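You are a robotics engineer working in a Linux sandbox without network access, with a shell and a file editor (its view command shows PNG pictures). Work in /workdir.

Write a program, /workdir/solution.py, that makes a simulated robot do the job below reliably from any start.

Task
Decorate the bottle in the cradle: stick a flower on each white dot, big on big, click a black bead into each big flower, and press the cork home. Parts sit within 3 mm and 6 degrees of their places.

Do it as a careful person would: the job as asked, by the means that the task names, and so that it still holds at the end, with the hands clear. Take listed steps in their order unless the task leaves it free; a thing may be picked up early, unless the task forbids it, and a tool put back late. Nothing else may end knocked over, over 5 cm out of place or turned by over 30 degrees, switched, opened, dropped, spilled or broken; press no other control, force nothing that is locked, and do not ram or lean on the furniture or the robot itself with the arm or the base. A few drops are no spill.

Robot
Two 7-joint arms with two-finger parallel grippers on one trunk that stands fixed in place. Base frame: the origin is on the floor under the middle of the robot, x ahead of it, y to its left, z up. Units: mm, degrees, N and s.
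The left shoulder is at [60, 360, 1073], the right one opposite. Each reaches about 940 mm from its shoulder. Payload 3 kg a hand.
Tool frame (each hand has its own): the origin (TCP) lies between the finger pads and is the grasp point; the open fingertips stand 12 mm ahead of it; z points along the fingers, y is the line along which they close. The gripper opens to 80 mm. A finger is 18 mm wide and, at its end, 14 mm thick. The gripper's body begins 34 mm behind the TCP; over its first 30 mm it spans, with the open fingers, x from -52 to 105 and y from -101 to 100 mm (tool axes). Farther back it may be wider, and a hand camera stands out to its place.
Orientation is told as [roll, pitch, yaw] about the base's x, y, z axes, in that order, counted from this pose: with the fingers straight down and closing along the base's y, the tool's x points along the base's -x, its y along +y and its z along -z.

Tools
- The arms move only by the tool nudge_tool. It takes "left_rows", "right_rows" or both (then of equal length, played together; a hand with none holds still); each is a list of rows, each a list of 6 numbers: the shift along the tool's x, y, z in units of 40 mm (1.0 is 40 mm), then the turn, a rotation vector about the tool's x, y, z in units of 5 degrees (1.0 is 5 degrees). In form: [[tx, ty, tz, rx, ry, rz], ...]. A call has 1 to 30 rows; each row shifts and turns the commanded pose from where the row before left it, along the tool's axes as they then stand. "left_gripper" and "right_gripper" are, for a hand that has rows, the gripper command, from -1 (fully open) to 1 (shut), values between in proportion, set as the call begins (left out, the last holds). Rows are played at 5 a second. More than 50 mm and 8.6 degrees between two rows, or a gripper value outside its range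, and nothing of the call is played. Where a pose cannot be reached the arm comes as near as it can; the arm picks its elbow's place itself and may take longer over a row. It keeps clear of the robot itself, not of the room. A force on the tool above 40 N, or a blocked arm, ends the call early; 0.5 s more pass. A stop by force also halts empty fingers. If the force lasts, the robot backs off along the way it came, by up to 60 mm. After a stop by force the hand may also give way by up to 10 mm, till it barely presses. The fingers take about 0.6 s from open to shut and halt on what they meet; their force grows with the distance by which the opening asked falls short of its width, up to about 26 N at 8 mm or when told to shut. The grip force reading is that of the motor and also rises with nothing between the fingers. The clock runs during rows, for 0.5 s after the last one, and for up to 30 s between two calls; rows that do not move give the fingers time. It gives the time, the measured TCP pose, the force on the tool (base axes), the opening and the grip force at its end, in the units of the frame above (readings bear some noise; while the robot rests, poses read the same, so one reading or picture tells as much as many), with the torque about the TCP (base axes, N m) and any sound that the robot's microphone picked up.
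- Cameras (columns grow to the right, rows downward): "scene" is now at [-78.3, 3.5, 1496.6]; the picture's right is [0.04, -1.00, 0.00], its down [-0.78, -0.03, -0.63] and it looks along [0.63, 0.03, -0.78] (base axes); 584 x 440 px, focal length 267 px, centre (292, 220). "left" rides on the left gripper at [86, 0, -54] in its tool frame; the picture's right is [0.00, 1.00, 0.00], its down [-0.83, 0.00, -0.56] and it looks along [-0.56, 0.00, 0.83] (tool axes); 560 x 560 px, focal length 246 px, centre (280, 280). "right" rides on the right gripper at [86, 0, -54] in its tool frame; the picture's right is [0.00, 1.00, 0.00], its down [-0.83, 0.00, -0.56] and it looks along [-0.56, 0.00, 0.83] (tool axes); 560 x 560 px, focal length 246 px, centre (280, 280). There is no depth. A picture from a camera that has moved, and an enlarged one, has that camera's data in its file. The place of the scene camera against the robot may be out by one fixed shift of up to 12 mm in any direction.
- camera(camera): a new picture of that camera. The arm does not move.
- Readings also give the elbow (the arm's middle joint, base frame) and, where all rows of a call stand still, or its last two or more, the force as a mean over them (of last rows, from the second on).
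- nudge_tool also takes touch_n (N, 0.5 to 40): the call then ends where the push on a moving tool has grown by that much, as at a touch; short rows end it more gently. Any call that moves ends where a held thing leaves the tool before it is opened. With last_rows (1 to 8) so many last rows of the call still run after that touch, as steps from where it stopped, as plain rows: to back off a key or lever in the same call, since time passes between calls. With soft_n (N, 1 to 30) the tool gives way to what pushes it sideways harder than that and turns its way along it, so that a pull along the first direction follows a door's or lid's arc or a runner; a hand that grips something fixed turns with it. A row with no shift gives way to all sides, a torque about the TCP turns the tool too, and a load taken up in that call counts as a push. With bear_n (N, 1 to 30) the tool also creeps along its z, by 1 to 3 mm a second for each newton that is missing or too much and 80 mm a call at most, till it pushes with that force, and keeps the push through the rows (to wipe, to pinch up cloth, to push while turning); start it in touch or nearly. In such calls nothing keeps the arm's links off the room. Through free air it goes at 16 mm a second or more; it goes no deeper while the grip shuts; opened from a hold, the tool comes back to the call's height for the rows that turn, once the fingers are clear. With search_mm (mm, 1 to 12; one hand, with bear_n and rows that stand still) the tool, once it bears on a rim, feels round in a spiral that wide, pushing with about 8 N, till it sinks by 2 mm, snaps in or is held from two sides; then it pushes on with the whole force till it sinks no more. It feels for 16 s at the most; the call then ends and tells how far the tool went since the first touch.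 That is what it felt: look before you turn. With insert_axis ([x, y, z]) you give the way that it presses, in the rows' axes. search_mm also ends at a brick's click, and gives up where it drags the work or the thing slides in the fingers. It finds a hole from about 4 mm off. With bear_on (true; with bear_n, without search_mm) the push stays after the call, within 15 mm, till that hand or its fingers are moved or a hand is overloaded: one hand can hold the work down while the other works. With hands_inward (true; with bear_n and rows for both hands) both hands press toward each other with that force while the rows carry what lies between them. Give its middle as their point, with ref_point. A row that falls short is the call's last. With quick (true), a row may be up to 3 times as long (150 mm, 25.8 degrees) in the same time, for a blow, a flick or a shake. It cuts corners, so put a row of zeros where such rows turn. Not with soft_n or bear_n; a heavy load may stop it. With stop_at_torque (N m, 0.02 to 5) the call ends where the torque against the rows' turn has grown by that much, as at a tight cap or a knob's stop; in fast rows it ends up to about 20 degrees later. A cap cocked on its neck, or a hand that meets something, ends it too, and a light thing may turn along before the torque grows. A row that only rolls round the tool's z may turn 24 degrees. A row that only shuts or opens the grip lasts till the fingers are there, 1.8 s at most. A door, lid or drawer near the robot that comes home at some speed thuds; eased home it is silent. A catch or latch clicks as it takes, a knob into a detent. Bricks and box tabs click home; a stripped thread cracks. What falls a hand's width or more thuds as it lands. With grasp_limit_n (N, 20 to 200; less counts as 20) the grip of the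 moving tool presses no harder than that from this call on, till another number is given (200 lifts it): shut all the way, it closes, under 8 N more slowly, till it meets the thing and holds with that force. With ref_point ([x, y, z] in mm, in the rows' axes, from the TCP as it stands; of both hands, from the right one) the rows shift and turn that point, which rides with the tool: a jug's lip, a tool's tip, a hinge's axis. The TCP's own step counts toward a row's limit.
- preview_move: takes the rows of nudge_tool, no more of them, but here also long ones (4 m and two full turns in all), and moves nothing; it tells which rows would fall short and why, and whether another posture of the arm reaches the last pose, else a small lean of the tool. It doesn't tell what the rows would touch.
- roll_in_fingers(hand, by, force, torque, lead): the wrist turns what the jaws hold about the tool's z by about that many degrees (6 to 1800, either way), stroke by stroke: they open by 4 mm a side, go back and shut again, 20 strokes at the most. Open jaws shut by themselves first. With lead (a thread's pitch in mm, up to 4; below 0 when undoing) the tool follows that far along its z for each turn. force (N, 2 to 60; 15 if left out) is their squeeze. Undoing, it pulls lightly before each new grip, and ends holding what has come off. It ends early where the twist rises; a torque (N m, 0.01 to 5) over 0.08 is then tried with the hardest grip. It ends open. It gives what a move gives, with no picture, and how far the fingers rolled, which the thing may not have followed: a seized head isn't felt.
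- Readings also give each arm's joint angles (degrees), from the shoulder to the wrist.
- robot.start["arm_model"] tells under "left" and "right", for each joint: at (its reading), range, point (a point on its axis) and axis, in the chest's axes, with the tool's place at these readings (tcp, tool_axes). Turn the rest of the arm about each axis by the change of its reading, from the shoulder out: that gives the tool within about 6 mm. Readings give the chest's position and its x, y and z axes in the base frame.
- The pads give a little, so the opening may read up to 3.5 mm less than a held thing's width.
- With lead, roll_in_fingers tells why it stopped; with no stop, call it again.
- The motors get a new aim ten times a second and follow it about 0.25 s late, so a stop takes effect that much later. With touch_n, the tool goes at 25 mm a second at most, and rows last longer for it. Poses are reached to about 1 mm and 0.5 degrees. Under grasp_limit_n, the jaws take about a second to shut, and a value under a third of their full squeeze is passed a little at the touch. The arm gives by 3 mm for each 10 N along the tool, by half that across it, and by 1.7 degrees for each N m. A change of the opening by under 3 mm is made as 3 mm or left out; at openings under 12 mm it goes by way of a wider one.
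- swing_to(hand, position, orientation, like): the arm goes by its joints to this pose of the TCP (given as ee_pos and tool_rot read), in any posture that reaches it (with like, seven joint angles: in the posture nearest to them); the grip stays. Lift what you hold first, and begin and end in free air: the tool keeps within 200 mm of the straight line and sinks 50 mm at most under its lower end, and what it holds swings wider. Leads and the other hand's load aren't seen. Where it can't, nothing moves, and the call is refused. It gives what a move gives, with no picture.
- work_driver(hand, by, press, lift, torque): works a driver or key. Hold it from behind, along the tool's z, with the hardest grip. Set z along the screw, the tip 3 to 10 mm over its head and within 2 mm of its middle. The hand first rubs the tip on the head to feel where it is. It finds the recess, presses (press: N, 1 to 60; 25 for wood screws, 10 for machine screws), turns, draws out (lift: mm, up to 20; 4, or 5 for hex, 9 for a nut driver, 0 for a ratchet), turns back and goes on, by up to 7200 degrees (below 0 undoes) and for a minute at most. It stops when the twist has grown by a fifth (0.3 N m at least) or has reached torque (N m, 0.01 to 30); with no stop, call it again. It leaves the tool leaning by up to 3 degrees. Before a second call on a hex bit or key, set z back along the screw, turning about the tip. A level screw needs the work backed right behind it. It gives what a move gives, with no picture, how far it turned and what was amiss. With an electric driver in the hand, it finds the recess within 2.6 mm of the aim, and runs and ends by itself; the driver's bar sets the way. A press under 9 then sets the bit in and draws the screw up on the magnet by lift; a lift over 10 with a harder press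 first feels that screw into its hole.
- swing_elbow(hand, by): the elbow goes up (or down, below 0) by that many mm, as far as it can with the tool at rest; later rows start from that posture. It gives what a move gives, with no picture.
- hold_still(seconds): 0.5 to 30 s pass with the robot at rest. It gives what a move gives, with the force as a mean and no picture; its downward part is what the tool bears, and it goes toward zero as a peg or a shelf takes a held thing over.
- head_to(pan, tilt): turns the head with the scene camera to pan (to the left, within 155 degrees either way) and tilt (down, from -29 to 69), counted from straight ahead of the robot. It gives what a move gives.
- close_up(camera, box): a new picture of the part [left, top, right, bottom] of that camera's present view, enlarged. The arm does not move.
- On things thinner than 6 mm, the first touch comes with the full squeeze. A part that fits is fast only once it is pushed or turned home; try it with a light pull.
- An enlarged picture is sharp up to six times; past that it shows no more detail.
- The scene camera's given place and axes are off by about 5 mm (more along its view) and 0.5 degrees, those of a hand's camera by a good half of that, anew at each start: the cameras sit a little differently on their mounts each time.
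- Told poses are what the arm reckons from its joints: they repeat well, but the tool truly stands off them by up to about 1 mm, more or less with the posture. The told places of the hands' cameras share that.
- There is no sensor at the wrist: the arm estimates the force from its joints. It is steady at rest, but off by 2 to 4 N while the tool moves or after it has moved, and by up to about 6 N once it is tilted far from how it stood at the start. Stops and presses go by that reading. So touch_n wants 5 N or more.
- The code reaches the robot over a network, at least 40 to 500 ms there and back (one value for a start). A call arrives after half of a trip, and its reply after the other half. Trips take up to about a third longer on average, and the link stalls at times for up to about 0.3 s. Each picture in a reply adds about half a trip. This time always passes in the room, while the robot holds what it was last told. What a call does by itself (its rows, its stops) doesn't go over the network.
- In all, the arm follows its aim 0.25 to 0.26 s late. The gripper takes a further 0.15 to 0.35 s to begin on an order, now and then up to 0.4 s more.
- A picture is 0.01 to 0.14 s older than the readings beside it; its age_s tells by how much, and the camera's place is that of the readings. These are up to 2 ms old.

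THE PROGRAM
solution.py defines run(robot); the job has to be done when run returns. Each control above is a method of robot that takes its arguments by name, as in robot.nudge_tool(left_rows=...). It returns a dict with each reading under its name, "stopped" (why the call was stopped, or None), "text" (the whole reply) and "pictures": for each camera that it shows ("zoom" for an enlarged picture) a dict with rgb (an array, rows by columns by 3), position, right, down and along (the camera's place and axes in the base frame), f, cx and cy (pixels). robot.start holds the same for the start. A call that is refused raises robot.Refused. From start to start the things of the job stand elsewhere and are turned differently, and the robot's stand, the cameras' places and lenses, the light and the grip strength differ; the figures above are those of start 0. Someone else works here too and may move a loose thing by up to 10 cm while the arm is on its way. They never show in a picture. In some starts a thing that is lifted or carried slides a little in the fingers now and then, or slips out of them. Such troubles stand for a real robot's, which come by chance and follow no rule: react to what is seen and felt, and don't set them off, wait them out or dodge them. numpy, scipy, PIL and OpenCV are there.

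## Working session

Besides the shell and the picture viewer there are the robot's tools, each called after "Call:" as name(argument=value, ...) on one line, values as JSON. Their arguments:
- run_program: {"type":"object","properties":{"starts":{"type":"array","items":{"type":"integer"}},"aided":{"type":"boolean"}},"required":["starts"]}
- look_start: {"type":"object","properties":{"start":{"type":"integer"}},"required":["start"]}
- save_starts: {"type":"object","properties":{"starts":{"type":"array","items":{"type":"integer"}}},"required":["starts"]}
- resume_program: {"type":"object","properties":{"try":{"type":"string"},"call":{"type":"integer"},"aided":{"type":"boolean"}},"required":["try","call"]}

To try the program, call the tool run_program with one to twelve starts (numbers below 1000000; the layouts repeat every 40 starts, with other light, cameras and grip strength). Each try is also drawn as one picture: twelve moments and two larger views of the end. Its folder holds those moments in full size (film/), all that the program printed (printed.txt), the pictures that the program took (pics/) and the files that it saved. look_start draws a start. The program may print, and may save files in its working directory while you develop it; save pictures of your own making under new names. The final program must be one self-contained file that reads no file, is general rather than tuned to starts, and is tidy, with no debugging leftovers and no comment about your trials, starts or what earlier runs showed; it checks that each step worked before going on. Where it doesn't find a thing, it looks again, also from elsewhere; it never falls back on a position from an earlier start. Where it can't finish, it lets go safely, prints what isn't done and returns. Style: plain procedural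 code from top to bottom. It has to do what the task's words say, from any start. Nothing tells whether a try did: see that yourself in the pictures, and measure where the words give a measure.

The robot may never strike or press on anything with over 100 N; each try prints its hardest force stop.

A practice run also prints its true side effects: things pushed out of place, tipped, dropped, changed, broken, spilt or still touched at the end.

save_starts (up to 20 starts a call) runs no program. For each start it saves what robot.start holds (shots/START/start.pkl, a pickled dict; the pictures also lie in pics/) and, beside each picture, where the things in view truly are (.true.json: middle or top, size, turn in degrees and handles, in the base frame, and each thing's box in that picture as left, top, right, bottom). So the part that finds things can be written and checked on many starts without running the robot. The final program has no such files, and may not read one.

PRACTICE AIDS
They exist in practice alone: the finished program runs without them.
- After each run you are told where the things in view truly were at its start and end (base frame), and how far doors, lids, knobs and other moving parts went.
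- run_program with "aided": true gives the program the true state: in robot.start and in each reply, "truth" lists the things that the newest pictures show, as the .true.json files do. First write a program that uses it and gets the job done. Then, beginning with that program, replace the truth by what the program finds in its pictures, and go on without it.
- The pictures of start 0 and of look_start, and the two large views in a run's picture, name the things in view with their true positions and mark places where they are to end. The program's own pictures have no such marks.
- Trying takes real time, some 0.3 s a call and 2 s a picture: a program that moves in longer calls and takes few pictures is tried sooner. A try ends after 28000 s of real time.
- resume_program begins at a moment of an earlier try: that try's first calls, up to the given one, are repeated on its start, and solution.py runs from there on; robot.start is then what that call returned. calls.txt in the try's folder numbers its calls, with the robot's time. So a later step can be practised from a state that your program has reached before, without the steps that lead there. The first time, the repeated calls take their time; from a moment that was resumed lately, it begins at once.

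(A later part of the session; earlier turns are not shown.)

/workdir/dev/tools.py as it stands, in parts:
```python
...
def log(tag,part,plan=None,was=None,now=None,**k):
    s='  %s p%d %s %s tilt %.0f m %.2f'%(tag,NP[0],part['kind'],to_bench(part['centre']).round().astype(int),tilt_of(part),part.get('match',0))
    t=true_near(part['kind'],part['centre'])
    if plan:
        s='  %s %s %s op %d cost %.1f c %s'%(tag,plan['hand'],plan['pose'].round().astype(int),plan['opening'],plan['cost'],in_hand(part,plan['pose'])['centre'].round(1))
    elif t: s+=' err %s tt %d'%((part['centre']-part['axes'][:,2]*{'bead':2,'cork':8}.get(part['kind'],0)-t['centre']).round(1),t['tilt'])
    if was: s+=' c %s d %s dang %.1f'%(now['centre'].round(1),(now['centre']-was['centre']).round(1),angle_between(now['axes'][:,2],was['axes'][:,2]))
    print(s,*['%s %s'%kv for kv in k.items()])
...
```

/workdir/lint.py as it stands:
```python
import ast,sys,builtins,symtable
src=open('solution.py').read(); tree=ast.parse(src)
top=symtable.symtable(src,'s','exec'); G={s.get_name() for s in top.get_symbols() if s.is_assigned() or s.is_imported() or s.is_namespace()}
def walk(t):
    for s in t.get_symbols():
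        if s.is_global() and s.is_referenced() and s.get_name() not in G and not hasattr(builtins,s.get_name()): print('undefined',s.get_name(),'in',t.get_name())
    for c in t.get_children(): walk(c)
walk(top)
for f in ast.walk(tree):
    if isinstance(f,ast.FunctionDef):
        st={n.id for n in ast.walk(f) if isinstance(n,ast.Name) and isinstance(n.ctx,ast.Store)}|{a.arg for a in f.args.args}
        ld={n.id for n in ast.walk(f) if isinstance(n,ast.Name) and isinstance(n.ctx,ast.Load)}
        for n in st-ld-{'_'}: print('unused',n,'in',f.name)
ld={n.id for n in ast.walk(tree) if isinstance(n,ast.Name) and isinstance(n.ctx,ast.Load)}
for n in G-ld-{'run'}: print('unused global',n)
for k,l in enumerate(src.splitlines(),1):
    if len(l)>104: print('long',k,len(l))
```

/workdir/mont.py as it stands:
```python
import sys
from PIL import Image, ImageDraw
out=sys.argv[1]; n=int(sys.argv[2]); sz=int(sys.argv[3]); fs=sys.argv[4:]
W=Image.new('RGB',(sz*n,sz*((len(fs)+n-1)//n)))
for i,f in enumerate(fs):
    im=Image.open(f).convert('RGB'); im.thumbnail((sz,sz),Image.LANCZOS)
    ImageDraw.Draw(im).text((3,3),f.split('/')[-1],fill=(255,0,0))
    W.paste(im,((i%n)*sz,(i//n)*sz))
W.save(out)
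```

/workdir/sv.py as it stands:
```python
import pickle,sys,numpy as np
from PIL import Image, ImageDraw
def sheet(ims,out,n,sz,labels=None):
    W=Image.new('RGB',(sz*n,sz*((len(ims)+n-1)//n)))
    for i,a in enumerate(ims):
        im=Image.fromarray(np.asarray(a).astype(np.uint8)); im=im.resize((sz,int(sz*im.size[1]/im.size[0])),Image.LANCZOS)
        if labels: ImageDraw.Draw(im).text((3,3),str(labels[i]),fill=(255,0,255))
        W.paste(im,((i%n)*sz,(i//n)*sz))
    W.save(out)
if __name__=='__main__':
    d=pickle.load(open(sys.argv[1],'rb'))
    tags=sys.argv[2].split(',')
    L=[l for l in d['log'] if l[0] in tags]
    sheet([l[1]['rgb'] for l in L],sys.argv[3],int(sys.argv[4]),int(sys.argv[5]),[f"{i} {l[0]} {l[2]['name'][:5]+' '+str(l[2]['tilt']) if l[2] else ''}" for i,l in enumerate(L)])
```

```bash
cd /workdir; for d in runs/04[3-9]_*; do [ -f $d/log.txt ] && echo -n "$(basename $d) " && grep " mount " $d/log.txt | sed 's/.*mount//; s/\[ */[/g' | awk '{for(i=1;i<=NF;i++) if($i=="bench") {z=$(i+3); gsub(/\]/,"",z); printf "z %s mz %s rx %s mis %s | ", z,$3,$4,$NF}} END{print ""}'; done; ls runs/049_start20/pics | head -30; head -40 runs/049_start20/calls.txt | cut -c1-150
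```

```text
043_start13 z 790.4 mz -4.61 rx -0.08 mis 0.58 | z 790.4 mz 0.98 rx -0. mis 0.87 | 
043_start16 z 790.5 mz 1.2 rx -0.4 mis 0.65 | z 789.7 mz -1.91 rx 0.13 mis 0.99 | 
043_start24 z 791. mz -5.54 rx -0.04 mis 0.61 | z 790.7 mz 4.9 rx -0.11 mis 0.98 | 
043_start31 z 790.5 mz 6.98 rx 0.32 mis 0.94 | z 790.2 mz -0.39 rx 0.11 mis 0.75 | 
043_start39 z 790.7 mz 1.26 rx -0.11 mis 0.68 | z 790.9 mz -1.48 rx 0.02 mis 1.05 | 
043_start9 z 790.2 mz 4.4 rx 0.05 mis 0.60 | z 790.4 mz -1.74 rx 0.01 mis 0.80 | 
044_start12 z 790.1 mz 2.2 rx -0.04 mis 0.72 | z 790.3 mz -2.8 rx 0.06 mis 1.03 | 
044_start16 z 790.3 mz 1.02 rx -0.37 mis 0.65 | z 790.4 mz -1.7 rx 0.13 mis 0.68 | 
044_start2 z 789.6 mz 0.88 rx -0.02 mis 0.59 | z 789.8 mz -0.37 rx 0.08 mis 0.81 | 
044_start39 z 790.8 mz 1.65 rx -0.04 mis 0.63 | z 790.7 mz -1.77 rx 0.07 mis 1.06 | 
044_start5 z 790.1 mz -5.07 rx 0.19 mis 0.79 | z 790.9 mz 4.28 rx 0.13 mis 0.86 | 
044_start7 z 790.5 mz 0.38 rx -0.13 mis 0.68 | z 790. mz -2.16 rx 0.21 mis 0.71 | 
045_start10 z 790.3 mz -1.77 rx 0.23 mis 0.67 | z 790.9 mz -2.12 rx -0.08 mis 0.74 | 
045_start11 z 790.6 mz -4.53 rx 0.24 mis 0.64 | z 790.7 mz 6.08 rx -0.28 mis 0.96 | 
045_start15 z 790.1 mz 5.96 rx 0.03 mis 0.58 | z 790.4 mz 4.72 rx 0.2 mis 1.02 | 
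045_start3 z 790.1 mz 3.09 rx 0.24 mis 0.64 | z 790.6 mz 2.92 rx -0.04 mis 0.76 | 
045_start4 z 790.7 mz 1.6 rx -0.04 mis 0.73 | z 790.7 mz -0.39 rx 0.3 mis 0.85 | 
045_start8 z 790.1 mz -0.83 rx 0. mis 0.66 | z 789.8 mz -1.78 rx -0. mis 1.03 | 
046_start16 
046_start7 
047_start10 z 790.1 mz -2.08 rx 0.25 mis 0.75 | z 790.5 mz -2.44 rx -0.03 mis 0.81 | 
047_start2 z 789.7 mz 1.45 rx -0.1 mis 0.53 | z 789.8 mz -0.19 rx -0.02 mis 0.70 | 
047_start24 z 790.6 mz -6.39 rx 0.01 mis 0.60 | z 790.8 mz 4.56 rx -0.17 mis 0.98 | 
047_start39 z 791.1 mz 1.77 rx -0.16 mis 0.67 | z 790.2 mz -2.23 rx 0.16 mis 1.12 | 
047_start5 z 790.3 mz -5.1 rx 0.2 mis 0.74 | z 790.7 mz 4.08 rx 0.15 mis 0.91 | 
047_start7 z 790.8 mz 0.43 rx -0.18 mis 0.68 | z 790.2 mz -1.73 rx 0.15 mis 0.69 | 
049_start19 z 790.5 mz 11.08 rx 0.04 mis 0.57 | z 790.1 mz 2.7 rx -0.09 mis 1.11 | 
049_start20 z 788.1 mz -1.33 rx 0.22 mis 1.08 | z 790. mz 1.07 rx 0.28 mis 1.10 | 
049_start21 z 791.6 mz 3.35 rx -0.36 mis 0.52 | z 790.2 mz 0.51 rx -0.23 mis 0.95 | 
049_start22 z 790.7 mz -2.73 rx 0.1 mis 0.49 | z 790.7 mz -0.88 rx -0.14 mis 0.89 | 
049_start40 z 790.6 mz 1.53 rx -0.01 mis 0.60 | z 791. mz 3.89 rx -0.1 mis 0.91 | 
049_start58 z 789.9 mz 1.44 rx 0.29 mis 0.65 | z 790.5 mz 3.53 rx -0.16 mis 0.98 | 
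000_left.json
000_left.png
000_right.json
000_right.png
000_scene.json
000_scene.png
006_scene.json
006_scene.png
007_zoom.json
007_zoom.png
012_zoom.json
012_zoom.png
016_zoom.json
016_zoom.png
019_zoom.json
019_zoom.png
023_zoom.json
023_zoom.png
025_zoom.json
025_zoom.png
031_zoom.json
031_zoom.png
035_zoom.json
035_zoom.png
038_zoom.json
038_zoom.png
042_zoom.json
042_zoom.png
044_zoom.json
044_zoom.png
1 0.1 s preview_move
2 3.6 s nudge_tool
3 3.8 s preview_move
4 6.5 s nudge_tool
5 6.7 s camera
6 6.9 s close_up
7 7.5 s preview_move
8 11.3 s nudge_tool
9 12.6 s nudge_tool
10 12.8 s close_up
11 13.1 s preview_move
12 17.8 s nudge_tool
13 18.0 s close_up
14 18.3 s preview_move
15 21.6 s nudge_tool
16 21.8 s close_up
17 22.1 s preview_move
18 24.4 s nudge_tool
19 24.6 s close_up
20 26.9 s nudge_tool
21 27.1 s close_up
22 27.9 s preview_move
23 33.9 s nudge_tool
24 34.1 s preview_move
25 38.2 s nudge_tool
26 38.4 s close_up
27 38.8 s preview_move
28 43.4 s nudge_tool
29 43.6 s close_up
30 43.9 s preview_move
31 47.0 s nudge_tool
32 47.2 s close_up
33 47.5 s preview_move
34 50.4 s nudge_tool
35 50.6 s close_up
36 53.0 s nudge_tool
37 53.2 s close_up
38 54.1 s preview_move
39 56.8 s nudge_tool
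40 57.0 s close_up
```

```bash
cd /workdir; cat pk.py; python3 - <<'E'
from PIL import Image
fs=['012','016','019','023','025','031','035','038','042','044']
M=Image.new('RGB',(400*5,800))
for k,f in enumerate(fs): M.paste(Image.open('runs/049_start20/pics/%s_zoom.png'%f).convert('RGB').resize((400,400)),(400*(k%5),400*(k//5)))
M.save('/tmp/m.png')
E
for f in 012 016 019 023 025; do cat runs/049_start20/pics/${f}_zoom.json; echo; done
```

```text
import sys,glob,subprocess
# pk.py run n1 n2 ... -> montage of the program's nth pictures
run=sys.argv[1]; fs=sorted(glob.glob(f'runs/{run}/pics/*.png'),key=lambda f:int(f.split('/')[-1].split('_')[0]))
fs=[f for f in fs if not f.split('/')[-1].startswith('000')]
ns=[int(a) for a in sys.argv[2:]]
subprocess.run(['python3','mont.py','/tmp/m.png',str(min(len(ns),4)),'380']+[fs[n-1] for n in ns])
{"position": [545.8, 1.2, 1043.3], "right": [-0.3448, 0.9386, 0.0039], "down": [0.936, 0.3435, 0.0771], "along": [0.0711, 0.0302, -0.997], "f": 476.0, "cx": 280.0, "cy": 283.9, "age_s": 0.131}
{"position": [627.0, 119.9, 1004.4], "right": [0.8671, -0.498, -0.0024], "down": [-0.4101, -0.7167, 0.5641], "along": [-0.2827, -0.4881, -0.8257], "f": 469.5, "cx": 280.0, "cy": 304.8, "age_s": 0.118}
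{"position": [683.0, -35.8, 1003.5], "right": [-0.3382, -0.941, -0.0026], "down": [-0.7784, 0.2782, 0.5628], "along": [-0.5289, 0.1923, -0.8267], "f": 469.5, "cx": 278.1, "cy": 302.9, "age_s": 0.106}
{"position": [725.6, 67.3, 964.1], "right": [0.3423, -0.9395, 0.003], "down": [-0.6171, -0.2224, 0.7548], "along": [-0.7086, -0.2603, -0.6559], "f": 463.2, "cx": 280.0, "cy": 310.1, "age_s": 0.125}
{"position": [725.5, 67.4, 963.3], "right": [0.3423, -0.9395, 0.0012], "down": [-0.6121, -0.222, 0.759], "along": [-0.7128, -0.2606, -0.6512], "f": 1254.9, "cx": 280.0, "cy": -229.1, "age_s": 0.104}
```

View /tmp/m.png

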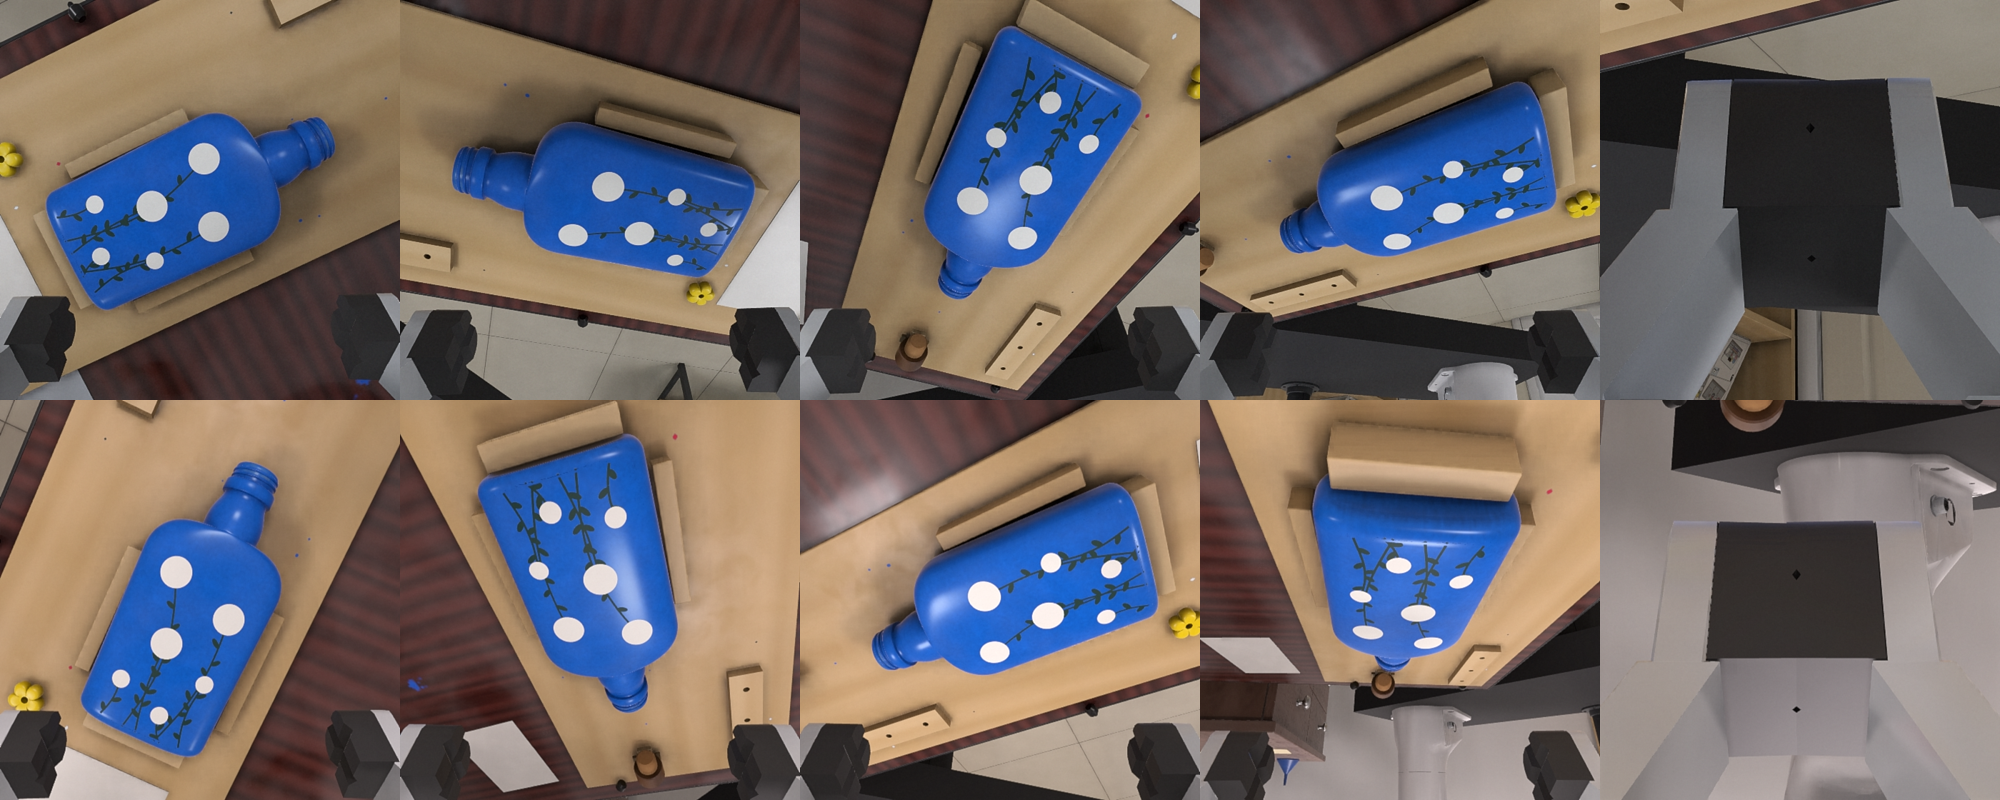

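```bash
cd /workdir; python3 - <<'E'
import glob,re,collections,numpy as np
for d in sorted(glob.glob('runs/04[79]_*')):
    L=open(d+'/log.txt').read().splitlines()
    z={}
    for l in L:
        m=re.match(r'(left|right) mount.*bench \[ *(\S+) +(\S+) +([\d.]+) *\]',l)
        if m: z[m[1]]=float(m[4])
    R=collections.defaultdict(list); kind=None
    for k,l in enumerate(L):
        if l.startswith('SEAT'): kind=l.split()[1]
        m=re.match(r'   pressed (\S+)$',l)
        if m and kind=='small':
            h=next((re.search(r'paint \S+ (left|right)',x)[1] for x in L[k:] if x.startswith('  check')))
            R[h].append(float(m[1]))
    print(d[5:],' | '.join('%s z %.1f depth %s -> %s'%(h,z[h],R[h],np.round(z[h]-np.array(R[h]),1)) for h in R))
E
grep -B3 -A3 "STOP" runs/049_start20/log.txt | head -8 | cut -c1-200; grep -n "nudge_tool" runs/049_start20/calls.txt | sed -n '1,2p'
```

```text
047_start10 right z 790.5 depth [-0.3, -0.9, -0.8] -> [790.8 791.4 791.3]
047_start2 left z 789.7 depth [-1.6, -1.4, -1.4] -> [791.3 791.1 791.1]
047_start24 left z 790.6 depth [-1.9, -1.4] -> [792.5 792. ] | right z 790.8 depth [-0.7] -> [791.5]
047_start39 right z 790.2 depth [-1.7, -1.0, -1.7, -1.6] -> [791.9 791.2 791.9 791.8]
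047_start5 right z 790.7 depth [-0.4, -0.4, -0.3] -> [791.1 791.1 791. ]
047_start7 right z 790.2 depth [-0.9, -1.2, -0.6] -> [791.1 791.4 790.8] | left z 790.8 depth [-0.4, -0.9, -0.9] -> [791.2 791.7 791.7]
049_start19 left z 790.5 depth [-0.9, -0.6] -> [791.4 791.1] | right z 790.1 depth [-1.3, -1.7] -> [791.4 791.8]
049_start20 right z 790.0 depth [-1.1, -1.2, -0.8] -> [791.1 791.2 790.8]
049_start21 right z 790.2 depth [-0.6, -0.8, -0.7] -> [790.8 791.  790.9]
049_start22 left z 790.7 depth [-1.0] -> [791.7] | right z 790.7 depth [-1.1, -0.6] -> [791.8 791.3]
049_start40 left z 790.6 depth [-1.0] -> [791.6] | right z 791.0 depth [-0.3, -0.1] -> [791.3 791.1]
049_start58 left z 789.9 depth [-1.6, -1.3] -> [791.5 791.2] | right z 790.5 depth [-1.2, -1.3] -> [791.7 791.8]
  hover p152 cork [ -53 -107   -1] tilt 69 m 0.87 err [-0.5  1.1 -0. ] tt 69
   at grip [0.1 0.1 0.3 0.2 0.1 0. ]
  held p153 cork [-143   -1    6] tilt 90 m 0.74 err [-1.   0.7  0.1] tt 90 c [-0.7 -0.2  4.6] d [-0.  -0.2 -0. ] dang 0.9
   STOP stopped in row 19 (right hand): the force on the tool passed its limit at 40 N (the readings are from after the stop); the commanded pose is now the measured one
the right arm was stopped: stopped in row 19 (right hand): the force on the tool passed its limit at 40 N (the readings are from after the stop); the commanded pose is now the measured one
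# ! fill: the right arm was stopped: stopped in row 19 (right hand): the force on the tool passed it
   parked right [ 13 -57 -28 151 -23  83   0]
--
2:2 3.6 s nudge_tool
4:4 6.5 s nudge_tool
```

```bash
cd /workdir; cat callof.py; python3 - <<'E'
import glob
fs=sorted(glob.glob('runs/049_start20/pics/*.png'),key=lambda f:int(f.split('/')[-1].split('_')[0]))
fs=[f for f in fs if not f.split('/')[-1].startswith('000')]
print(fs[150:156])
E
python3 callof.py 049_start20 153; cat runs/049_start20/printed.txt | head -5
```

```text
import sys,re
d='runs/'+sys.argv[1]; tag=sys.argv[2] if len(sys.argv)>2 else '# HOME'
L=open(d+'/log.txt').read().split(tag)[0]
n=int(re.findall(r'check p(\d+)',L)[-1])
C=[l.split() for l in open(d+'/calls.txt') if l.split()[-1] in('close_up','camera')]
print(d,n,C[n-1])
['runs/049_start20/pics/770_zoom.png', 'runs/049_start20/pics/775_zoom.png', 'runs/049_start20/pics/784_zoom.png', 'runs/049_start20/pics/804_zoom.png', 'runs/049_start20/pics/809_zoom.png', 'runs/049_start20/pics/812_zoom.png']
runs/049_start20 128 ['636', '983.6', 's', 'close_up']
```

```bash
cd /workdir; python3 - <<'E'
C=[l.split() for l in open('runs/049_start20/calls.txt')]
P=[k for k,c in enumerate(C) if c[-1] in('close_up','camera')]
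k=P[152]
for c in C[k-2:k+14]: print(c)
E
```

```text
['724', '1093.1', 's', 'preview_move']
['725', '1096.8', 's', 'nudge_tool']
['726', '1097.0', 's', 'close_up']
['727', '1097.4', 's', 'preview_move']
['728', '1101.8', 's', 'nudge_tool']
['729', '1103.5', 's', 'nudge_tool']
['730', '1105.2', 's', 'nudge_tool']
['731', '1105.4', 's', 'preview_move']
['732', '1110.7', 's', 'nudge_tool']
['733', '1110.9', 's', 'preview_move']
['734', '1114.0', 's', 'nudge_tool']
['735', '1115.7', 's', 'nudge_tool']
['736', '1117.7', 's', 'nudge_tool']
['737', '1119.6', 's', 'nudge_tool']
['738', '1121.2', 's', 'nudge_tool']
['739', '1122.9', 's', 'nudge_tool']
```

```bash
cd /workdir; cat > solution.py <<'E'
from PIL import Image
def run(robot):
    s=robot.start
    print(s['text'][:1500])
    for c in ('right','left','scene'):
        r=robot.camera(camera=c)
    print([(t['name'],t['centre']) for t in r.get('truth',[]) if 'bottle' in t['name'] or 'board' in t['name']])
E
```

```text
(no output)
```

Call:
resume_program(try="runs/049_start20", call=728, aided=true)

```text
start 20: the program ran to its end; ended at 1103 s after 3 calls; force stops 1, the hardest at 40 N; side effects: fb cork is still touched; picture: runs/050_start20/film.png
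truly, at the start (base frame, mm): big resin flower middle [764.0, -202.0, 775.0], turned -169.0 degrees; big resin flower middle [745.0, -92.0, 773.0], turned -152.0 degrees; big resin flower middle [586.0, -149.0, 773.0], turned 36.0 degrees; small resin flower middle [673.0, -245.0, 775.0], turned 179.0 degrees; small resin flower middle [699.0, -162.0, 775.0], turned 99.0 degrees; small resin flower middle [795.0, -327.0, 764.0], turned 117.0 degrees; centre bead middle [457.0, -134.0, 766.0], turned -121.0 degrees; bottle cork middle [408.0, 163.0, 785.0], turned -134.0 degrees; fan vanes middle [715.0, 404.0, 959.0], turned to 0.0 degrees (shut 0.0, open 180.0); test card middle [537.0, 269.0, 760.0], turned -40.0 degrees; fan middle [688.0, 448.0, 909.0], turned 31.0 degrees; banding wheel plate middle [785.0, 234.0, 809.0], turned to -0.0 degrees (shut 0.0, open 180.0); fan speed dial middle [721.0, 394.0, 807.0], turned to 0.0 degrees (shut 0.0, open 120.0); banding wheel middle [785.0, 234.0, 777.0], turned -45.0 degrees; stem-painted bottle middle [560.0, 6.0, 791.0], turned 45.0 degrees; flower project board middle [559.0, -35.0, 776.0], turned -45.0 degrees
truly, at the end (base frame, mm): big resin flower middle [578.0, -23.0, 817.0], turned -138.0 degrees; small resin flower middle [590.0, -62.0, 817.0], turned -90.0 degrees; small resin flower middle [612.0, -8.0, 817.0], turned 114.0 degrees; small resin flower middle [622.0, -45.0, 817.0], turned 87.0 degrees; bottle cork middle [465.0, 100.0, 794.0], turned -136.0 degrees; stem-painted bottle middle [561.0, 5.0, 791.0], turned 45.0 degrees; flower project board middle [559.0, -35.0, 776.0], turned -45.0 degrees; test card middle [537.0, 269.0, 760.0], turned -40.0 degrees; plant jar middle [841.0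, 3.0, 804.0], turned -45.0 degrees; money plant middle [860.0, 3.0, 842.0], turned -45.0 degrees; colour chart middle [909.0, 104.0, 763.0], turned -45.0 degrees; paint case lid middle [913.0, 107.0, 767.0], turned to 180.0 degrees (shut 0.0, open 180.0); paint case middle [959.0, 61.0, 772.0], turned -45.0 degrees; flowered bottle middle [977.0, -65.0, 782.0], turned 60.0 degrees; banding wheel plate middle [785.0, 234.0, 809.0], turned to -0.0 degrees (shut 0.0, open 180.0); fan middle [688.0, 448.0, 909.0], turned 31.0 degrees
truly, parts that move: fan vanes turns from 0 (shut) to 180 (open) degrees: 0 at the start, 0 to 0 on the way, 0 at the end; banding wheel plate turns from 0 (shut) to 180 (open) degrees: -0 at the start, -0 to -0 on the way, -0 at the end; fan speed dial turns from 0 (shut) to 120 (open) degrees: 0 at the start, 0 to 0 on the way, 0 at the end; ink pad lid turns from 0 (shut) to 150 (open) degrees: -0 at the start, -0 to -0 on the way, -0 at the end; paint case lid turns from 0 (shut) to 180 (open) degrees: 180 at the start, 180 to 180 on the way, 180 at the end
t: 1101.8
left_ee_pos: [457.8, 107.3, 798.8]
left_tool_rot: [-1.5, -5.5, -44.4]
left_wrist_force: [0.6, 0.4, -0.4]
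left_mean force: [0.38, 0.86, -0.04]
left_wrist_torque: [0.04, -0.02, 0.04]
left_opening: 30.8
left_gripper_force: 29.8
left_joint angles: [42.4, 19.5, -6.9, 144.2, 22.8, 12.0, -30.7]
left_elbow: [202.0, 244.0, 1342.9]
right_ee_pos: [661.7, -95.3, 783.9]
right_tool_rot: [-0.5, 30.3, -45.0]
right_wrist_force: [-3.6, -2.5, 1.1]
right_mean force: [-1.88, -2.43, 3.45]
right_wrist_torque: [0.0, -0.3, -0.09]
right_opening: 0.0
right_gripper_force: 0.0
right_joint angles: [17.4, 50.3, 0.0, 85.2, 29.7, 63.5, 44.3]
right_elbow: [342.0, -271.0, 1211.1]
right joints allow a turn about the tool's z of: [80.0, -290.0]
chest position: [-0.0, 0.1, 1073.0]
chest axes: [[1.0, 0.0, 0.0], [0.0, 1.0, 0.0], [0.0, 0.0, 1.0]]
head pan, tilt: [4.9, 52.4]
stops so far: 1, the hardest at 40 N
stopped in row 19 (right hand): the force on the tool passed its limit at 40 N (the readings are from after the stop); the commanded pose is now the measured one
[('bottle cork', [465.0, 100.0, 794.0]), ('stem-painted bottle', [561.0, 5.0, 791.0]), ('flower project board', [559.0, -35.0, 776.0]), ('flowered bottle', [977.0, -65.0, 782.0])]
```

```bash
cd /workdir; python3 - <<'E'
import itertools
C=[l.split() for l in open('runs/048_start58/calls.txt')]
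k=0
for name,g in itertools.groupby(C,key=lambda c:c[-1]):
    g=list(g)
    if name=='preview_move' and len(g)>4: print(g[0],len(g))
E
grep -n "stage\|via" runs/049_start58/log.txt | head; cat lib.py | head -40
```

```text
['607', '933.2', 's', 'preview_move'] 60
439:  stage left [ 377  254  783    0   15 -207] op 23 cost 6.0 c [ 0.5 -1.8  8.8]
444:  stage right [572 -80 783   0  10 -37] op 17 cost 1.7 c [-0.5  0.   7.9]
import glob,pickle,sys
src=''.join(open(f).read() for f in sorted(glob.glob('/workdir/src/[a-z]_*.py')))
exec(compile(src,'src','exec'),globals())
from sv import sheet
TN={'big resin flower':'big','small resin flower':'small','centre bead':'bead','bottle cork':'cork'}
def surveys():
    return [(f.split('/')[-2],pickle.load(open(f,'rb'))) for f in sorted(glob.glob('/workdir/runs/*/survey.pkl'))]
```

```bash
cd /workdir; sed -n 425,470p runs/049_start58/log.txt | grep -v "seat p" | cut -c1-220; sed -n '590,606p;667,690p' runs/048_start58/calls.txt | awk '{printf "%s:%s:%s ",$1,$2,substr($4,1,5)}'; python3 - <<'E'
import glob
from PIL import Image,ImageDraw
C=[l.split() for l in open('runs/048_start58/calls.txt')]
n=sum(c[-1] in('close_up','camera') for c in C[:607])
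fs=sorted(glob.glob('runs/048_start58/pics/*.png'),key=lambda f:int(f.split('/')[-1].split('_')[0]))
fs=[f for f in fs if not f.split('/')[-1].startswith('000')]
M=Image.new('RGB',(1600,800))
for k,f in enumerate(fs[n-3:n+5]):
    im=Image.open(f).convert('RGB').resize((400,400)); ImageDraw.Draw(im).text((5,5),f[-14:],fill=(255,255,0)); M.paste(im,(400*(k%4),400*(k//4)))
M.save('/tmp/m.png')
E
```

```text
   pressed -1.0
  check p146 [ 0.  -0.8  0. ] yaw 0.5 misfit 0.52 paint 0.99 left [  4  22  40 114 -48  67 -51]
   TRUE bottle [0.2 0.3 1.1] tilt 90 yaw 45.0
SEAT bead [-15. -22.  31.] try 0 t 1444
  fit p148 bead [-253   -3  -15] tilt 90 m 0.83 err [ 0.6 -0.2 -0. ] tt 90
  fit p151 cork [-227    3   -6] tilt 89 m 0.86 err [-0.4  0.  -0.7] tt 90
  stage left [ 377  254  783    0   15 -207] op 23 cost 6.0 c [ 0.5 -1.8  8.8]
  hover p152 bead [-254   -4  -16] tilt 90 m 0.69 err [-0.  -0.3 -0.8] tt 90
   at grip [-0.   0.3  0.7  0.   0.  -0.4]
   parked left [-25 -50   0 153   0  77 -25]
  fit p154 bead [ 119 -102  -15] tilt 92 m 0.91 err [ 0.3 -0.2  0.6] tt 90
  stage right [572 -80 783   0  10 -37] op 17 cost 1.7 c [-0.5  0.   7.9]
  hover p156 bead [ 119 -102  -16] tilt 90 m 0.86 err [ 0.8 -0.3 -0.1] tt 90
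   at grip [ 0.9  0.2  0.1  0.  -0.3  0.2]
  fit p158 bead [ 120 -100  -15] tilt 89 m 0.87 err [1.2 0.3 0.6] tt 90
  plan right [568 -83 783   0 -10  40] op 17 cost 3.9 c [-5.4  0.   8.8]
  hover p160 bead [ 120 -100  -16] tilt 90 m 0.80 err [ 1.6  1.2 -0.1] tt 90
   at grip [ 0.2 -0.1  0.3  0.   0.   0.2]
  held p161 bead [-47 -49  58] tilt 1 m 0.78 err [-0.   1.   0.6] tt 1 c [-5.2  0.1  9.2] d [0.1 0.1 0.1] dang 1.2
  hole p162 big [-14 -21  26] tilt 0 m 0.86 err [ 1.4  1.1 -1.3] tt 0 off [-0.77  0.1   0.  ] r 2.85 seen 1.0
   in [-0.2  0.6  2.6 -0.2  0.2 -0.3] [526.  73. 833.   0.  81. 174.] height 3.6
   TRUE bead [0.4 0.1 4.8] tilt 0 yaw -159.0
  check p164 [-0.  -0.6  0. ] yaw 0.3 misfit 0.56 paint 0.99 right [ 48  22  -1 111 -41  44 -83]
   TRUE bottle [ 0.3 -0.5  0.5] tilt 90 yaw 45.0
SEAT bead [-15. -22.  31.] try 1 t 1610
   press pose [5.355e+02 7.330e+01 8.450e+02 3.000e-01 5.700e+00 4.810e+01]
     push 0.0 [535.9  73.8 848.5] [0. 0. 0.] False
     push 1.9 [535.9  73.6 846.6] [-0.4  0.8  2.4] False
     push 2.3 [535.6  73.9 846.2] [0.4 0.5 5.8] False
590:907.4:previ 591:908.9:nudge 592:909.1:close 593:909.5:previ 594:910.8:nudge 595:911.0:close 596:911.4:previ 597:915.3:nudge 598:915.5:close 599:920.7:previ 600:923.6:nudge 601:923.8:close 602:925.1:nudge 603:926.9:nudge 604:929.0:nudge 605:931.2:nudge 606:932.9:nudge 667:949.0:nudge 668:949.4:previ 669:956.5:nudge 670:957.9:nudge 671:959.5:nudge 672:961.7:nudge 673:963.3:nudge 674:965.0:nudge 675:966.7:nudge 676:966.9:previ 677:973.2:nudge 678:973.5:previ 679:977.2:nudge 680:978.5:nudge 681:978.7:close 682:979.3:previ 683:983.6:nudge 684:983.9:previ 685:987.5:nudge 686:987.7:close 687:988.2:previ 688:989.9:nudge 689:990.1:close 690:990.5:previ 
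```

View /tmp/m.png

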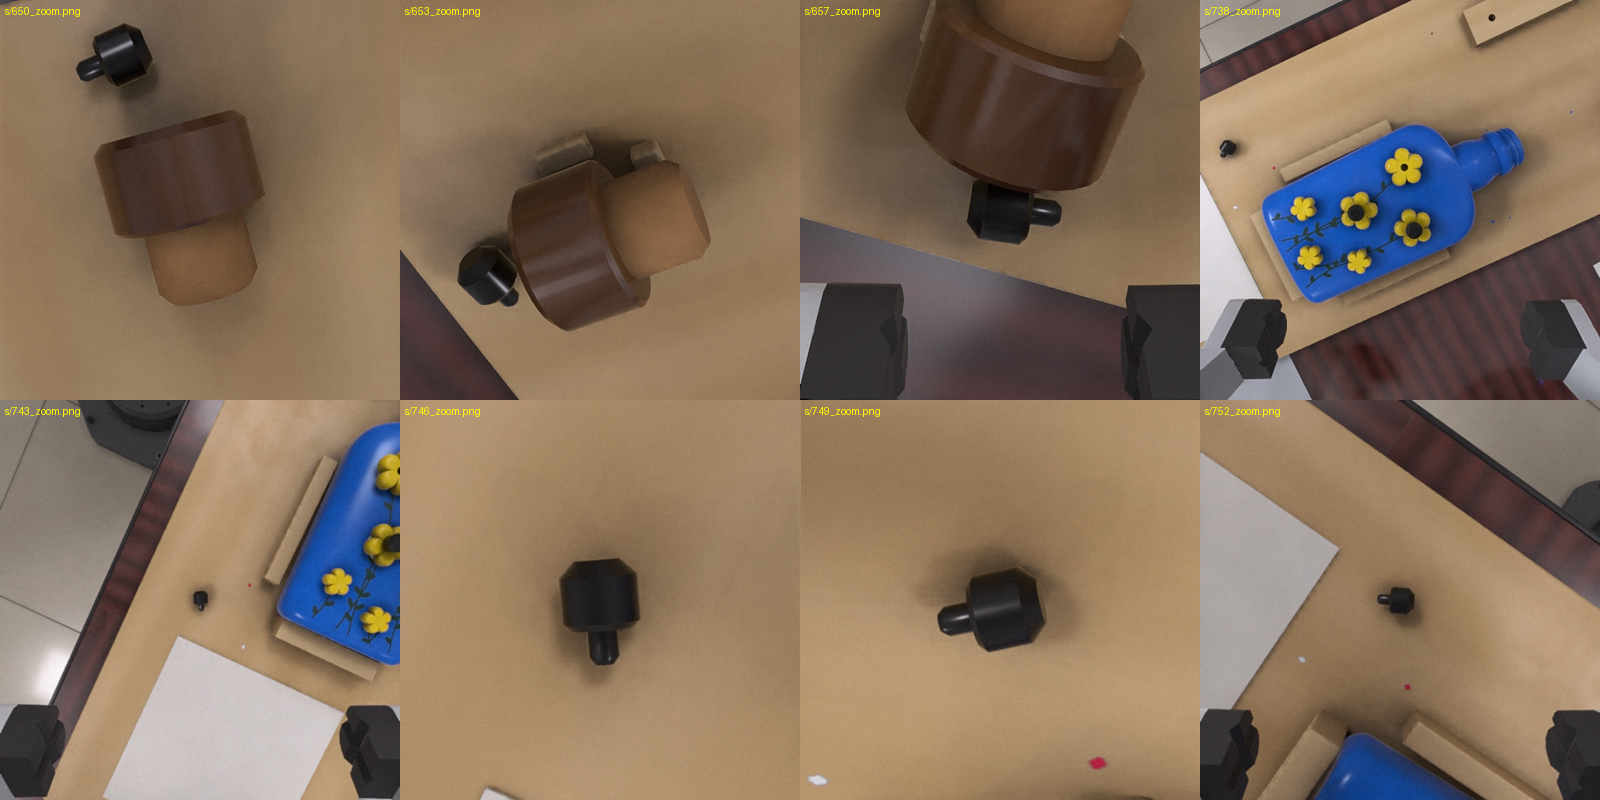

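```bash
cd /workdir; grep -B22 -A22 "^# ! fill: the stem" runs/049_start40/log.txt | grep -v "seat p\|parked" | cut -c1-200; echo; grep -h "^   in .*height" runs/04[79]_*/log.txt | awk '{print $NF}' | sort -n | tr '\n' ' '
```

```text
  fit p115 bead [ 118 -101  -16] tilt 93 m 0.78 err [-0.1 -0.6  0.3] tt 90
  stage right [572 -78 782   0   5 -44] op 17 cost 1.6 c [-0.2  0.   7.5]
  hover p117 bead [ 118 -101  -16] tilt 90 m 0.83 err [ 0.2 -1.  -0. ] tt 90
   at grip [ 0.  -0.2  0.   0.1  0.1 -0. ]
  fit p119 bead [ 122 -101  -16] tilt 90 m 0.80 err [-0.4  0.1 -0.5] tt 90
  plan right [569 -86 783   0 -10  40] op 17 cost 4.0 c [-5.3 -0.   9.5]
  hover p121 bead [ 123 -100  -16] tilt 90 m 0.80 err [ 1.2 -0.3 -0.4] tt 90
   at grip [ 0.3 -0.3 -0.1  0.1  0.2 -0.1]
  held p122 bead [-46 -49  57] tilt 2 m 0.84 err [ 0.9 -0.5  1.4] tt 1 c [-4.9  0.1  9.9] d [0.4 0.1 0.6] dang 1.8
  hole p123 big [-12 -21  26] tilt 1 m 0.83 err [ 2.1 -0.7  0.1] tt 0 off [-0.85  0.06  0.  ] r 2.83 seen 1.0
   in [0.3 0.2 3.2 1.1 0.4 1.3] [527.  71. 834.   0.  78. 174.] height 4.5
   TRUE bead [-1.3 -0.4  4.4] tilt 2 yaw 148.0
  held p125 bead [-49 -45  57] tilt 2 m 0.87 err [ 0.5 -0.6  2.2] tt 2 c [-5.4 -0.1  9.3] d [-0.5 -0.2 -0.7] dang 2.0
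  hole p126 big [-12 -21  26] tilt 1 m 0.84 err [ 2.  -0.8  0.1] tt 0 off [-0.82  0.16  0.  ] r 2.84 seen 1.0
   in [-0.1  0.2  3.4  1.  -0.1  0.9] [527.  72. 833.   0.  80. 168.] height 4.3
   TRUE bead [-0.6  0.3  4.4] tilt 0 yaw 142.0
  held p128 bead [-44 -52  57] tilt 0 m 0.88 err [ 0.3 -0.   1.5] tt 0 c [-5.3 -0.3  9.3] d [ 0.  -0.2 -0. ] dang 0.2
  hole p129 big [-12 -20  26] tilt 1 m 0.84 err [ 2.2 -0.4  0.1] tt 0 off [-0.85 -0.03  0.  ] r 2.84 seen 1.0
   in [ 0.2  0.2  3.5 -0.4 -0.  -0.6] [527.  70. 833.   0.  81. 180.] height 4.3
   TRUE bead [-0.5  0.   4.4] tilt 0 yaw 153.0
the stem of the bead did not find the hole
# ! fill: the stem of the bead did not find the hole
  check p131 [ 0.3 -0.2  0. ] yaw -0.3 misfit 0.27 paint 0.99 right [20 34 14 90 22 68 62]
   TRUE bottle [0.4 0.4 0. ] tilt 90 yaw 45.0
SEAT bead [-14. -22.  31.] try 1 t 1172
  fit p134 bead [120 -99 -16] tilt 89 m 0.79 err [ 0.5 -0.8  0.3] tt 90
  plan left [567 -81 783   0 -10  20] op 17 cost 4.2 c [-5.4 -0.   9.2]
  hover p136 bead [ 120 -100  -16] tilt 90 m 0.80 err [ 1.  -0.5 -0.1] tt 90
   at grip [-0.3 -0.5  0.7  0.2 -0.2  0. ]
  held p137 bead [-11 -64  57] tilt 1 m 0.70 err [-0.3 -0.8 -0.1] tt 0 c [-6.  -0.2  9.4] d [-0.3 -0.2 -0.5] dang 0.7
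  hole p138 big [-14 -21  26] tilt 1 m 0.82 err [ 0.5  0.5 -0.3] tt 0 off [-0.5  -0.61  0.  ] r 2.81 seen 1.0
   in [-0.2 -0.1  1.8 -0.5  0.  -0.3] [ 529.   65.  833.    0.   80. -132.] height 2.0
   TRUE bead [-0.1  0.1  4.8] tilt 1 yaw -159.0
  check p140 [ 0.3 -0.2  0. ] yaw -0.4 misfit 0.29 paint 0.99 left [ 30  17  11 116 -38  60 -56]

0.4 0.5 0.8 1.0 1.1 1.1 1.3 1.4 1.5 1.6 1.6 1.6 1.7 1.7 1.7 1.8 1.8 1.9 1.9 2.0 2.0 2.1 2.3 2.5 2.5 2.6 2.6 2.6 2.7 2.7 3.0 3.2 3.6 3.6 3.6 4.0 4.2 4.3 4.3 4.5 5.2 5.4 
```

```bash
cd /workdir; ls; wc -l src/*; cat mkfinal.sh mk.sh
```

```text
__pycache__
callof.py
dev
final_v1.py
fitend.py
last.py
lib.py
lint.py
mk.sh
mkfinal.sh
mont.py
pics
pk.py
runs
shots
solution.py
src
src_v1
src_v2
src_v3
src_v4
src_v5
src_v6
src_v7
start0
sub.py
sv.py
t1.py
t10.py
t11.py
t12.py
t13.py
t14.py
t15.py
t16.py
t17.py
t18.py
t19.py
t2.py
t20.py
t21.py
t22.py
t23.py
t24.py
t25.py
t26.py
t27.py
t3.py
t4.py
t5.py
t6.py
t7.py
t8.py
t9.py
tab.py
   70 src/a_head.py
  366 src/b_motion.py
  127 src/c_vision.py
   87 src/d_shapes.py
  203 src/e_bottle.py
  125 src/f_parts.py
  229 src/g_find.py
  191 src/h_plan.py
  237 src/i_act.py
  366 src/j_job.py
 2001 total
#!/bin/bash
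cd /workdir; cat src/[a-j]_*.py | grep -v '# DEV$' | python3 -c "
import sys; print(sys.stdin.read().rstrip())" > solution.py; python3 lint.py; python3 -m py_compile solution.py; grep -n "DEV\|say(\|log(\|dump(\|truth\|WHY" solution.py | grep -v "np.log("; wc solution.py
#!/bin/bash
cd /workdir; cat src/[a-j]_*.py dev/tools.py dev/$1.py > solution.py; python3 -m pyflakes solution.py 2>/dev/null; python3 -m py_compile solution.py
```

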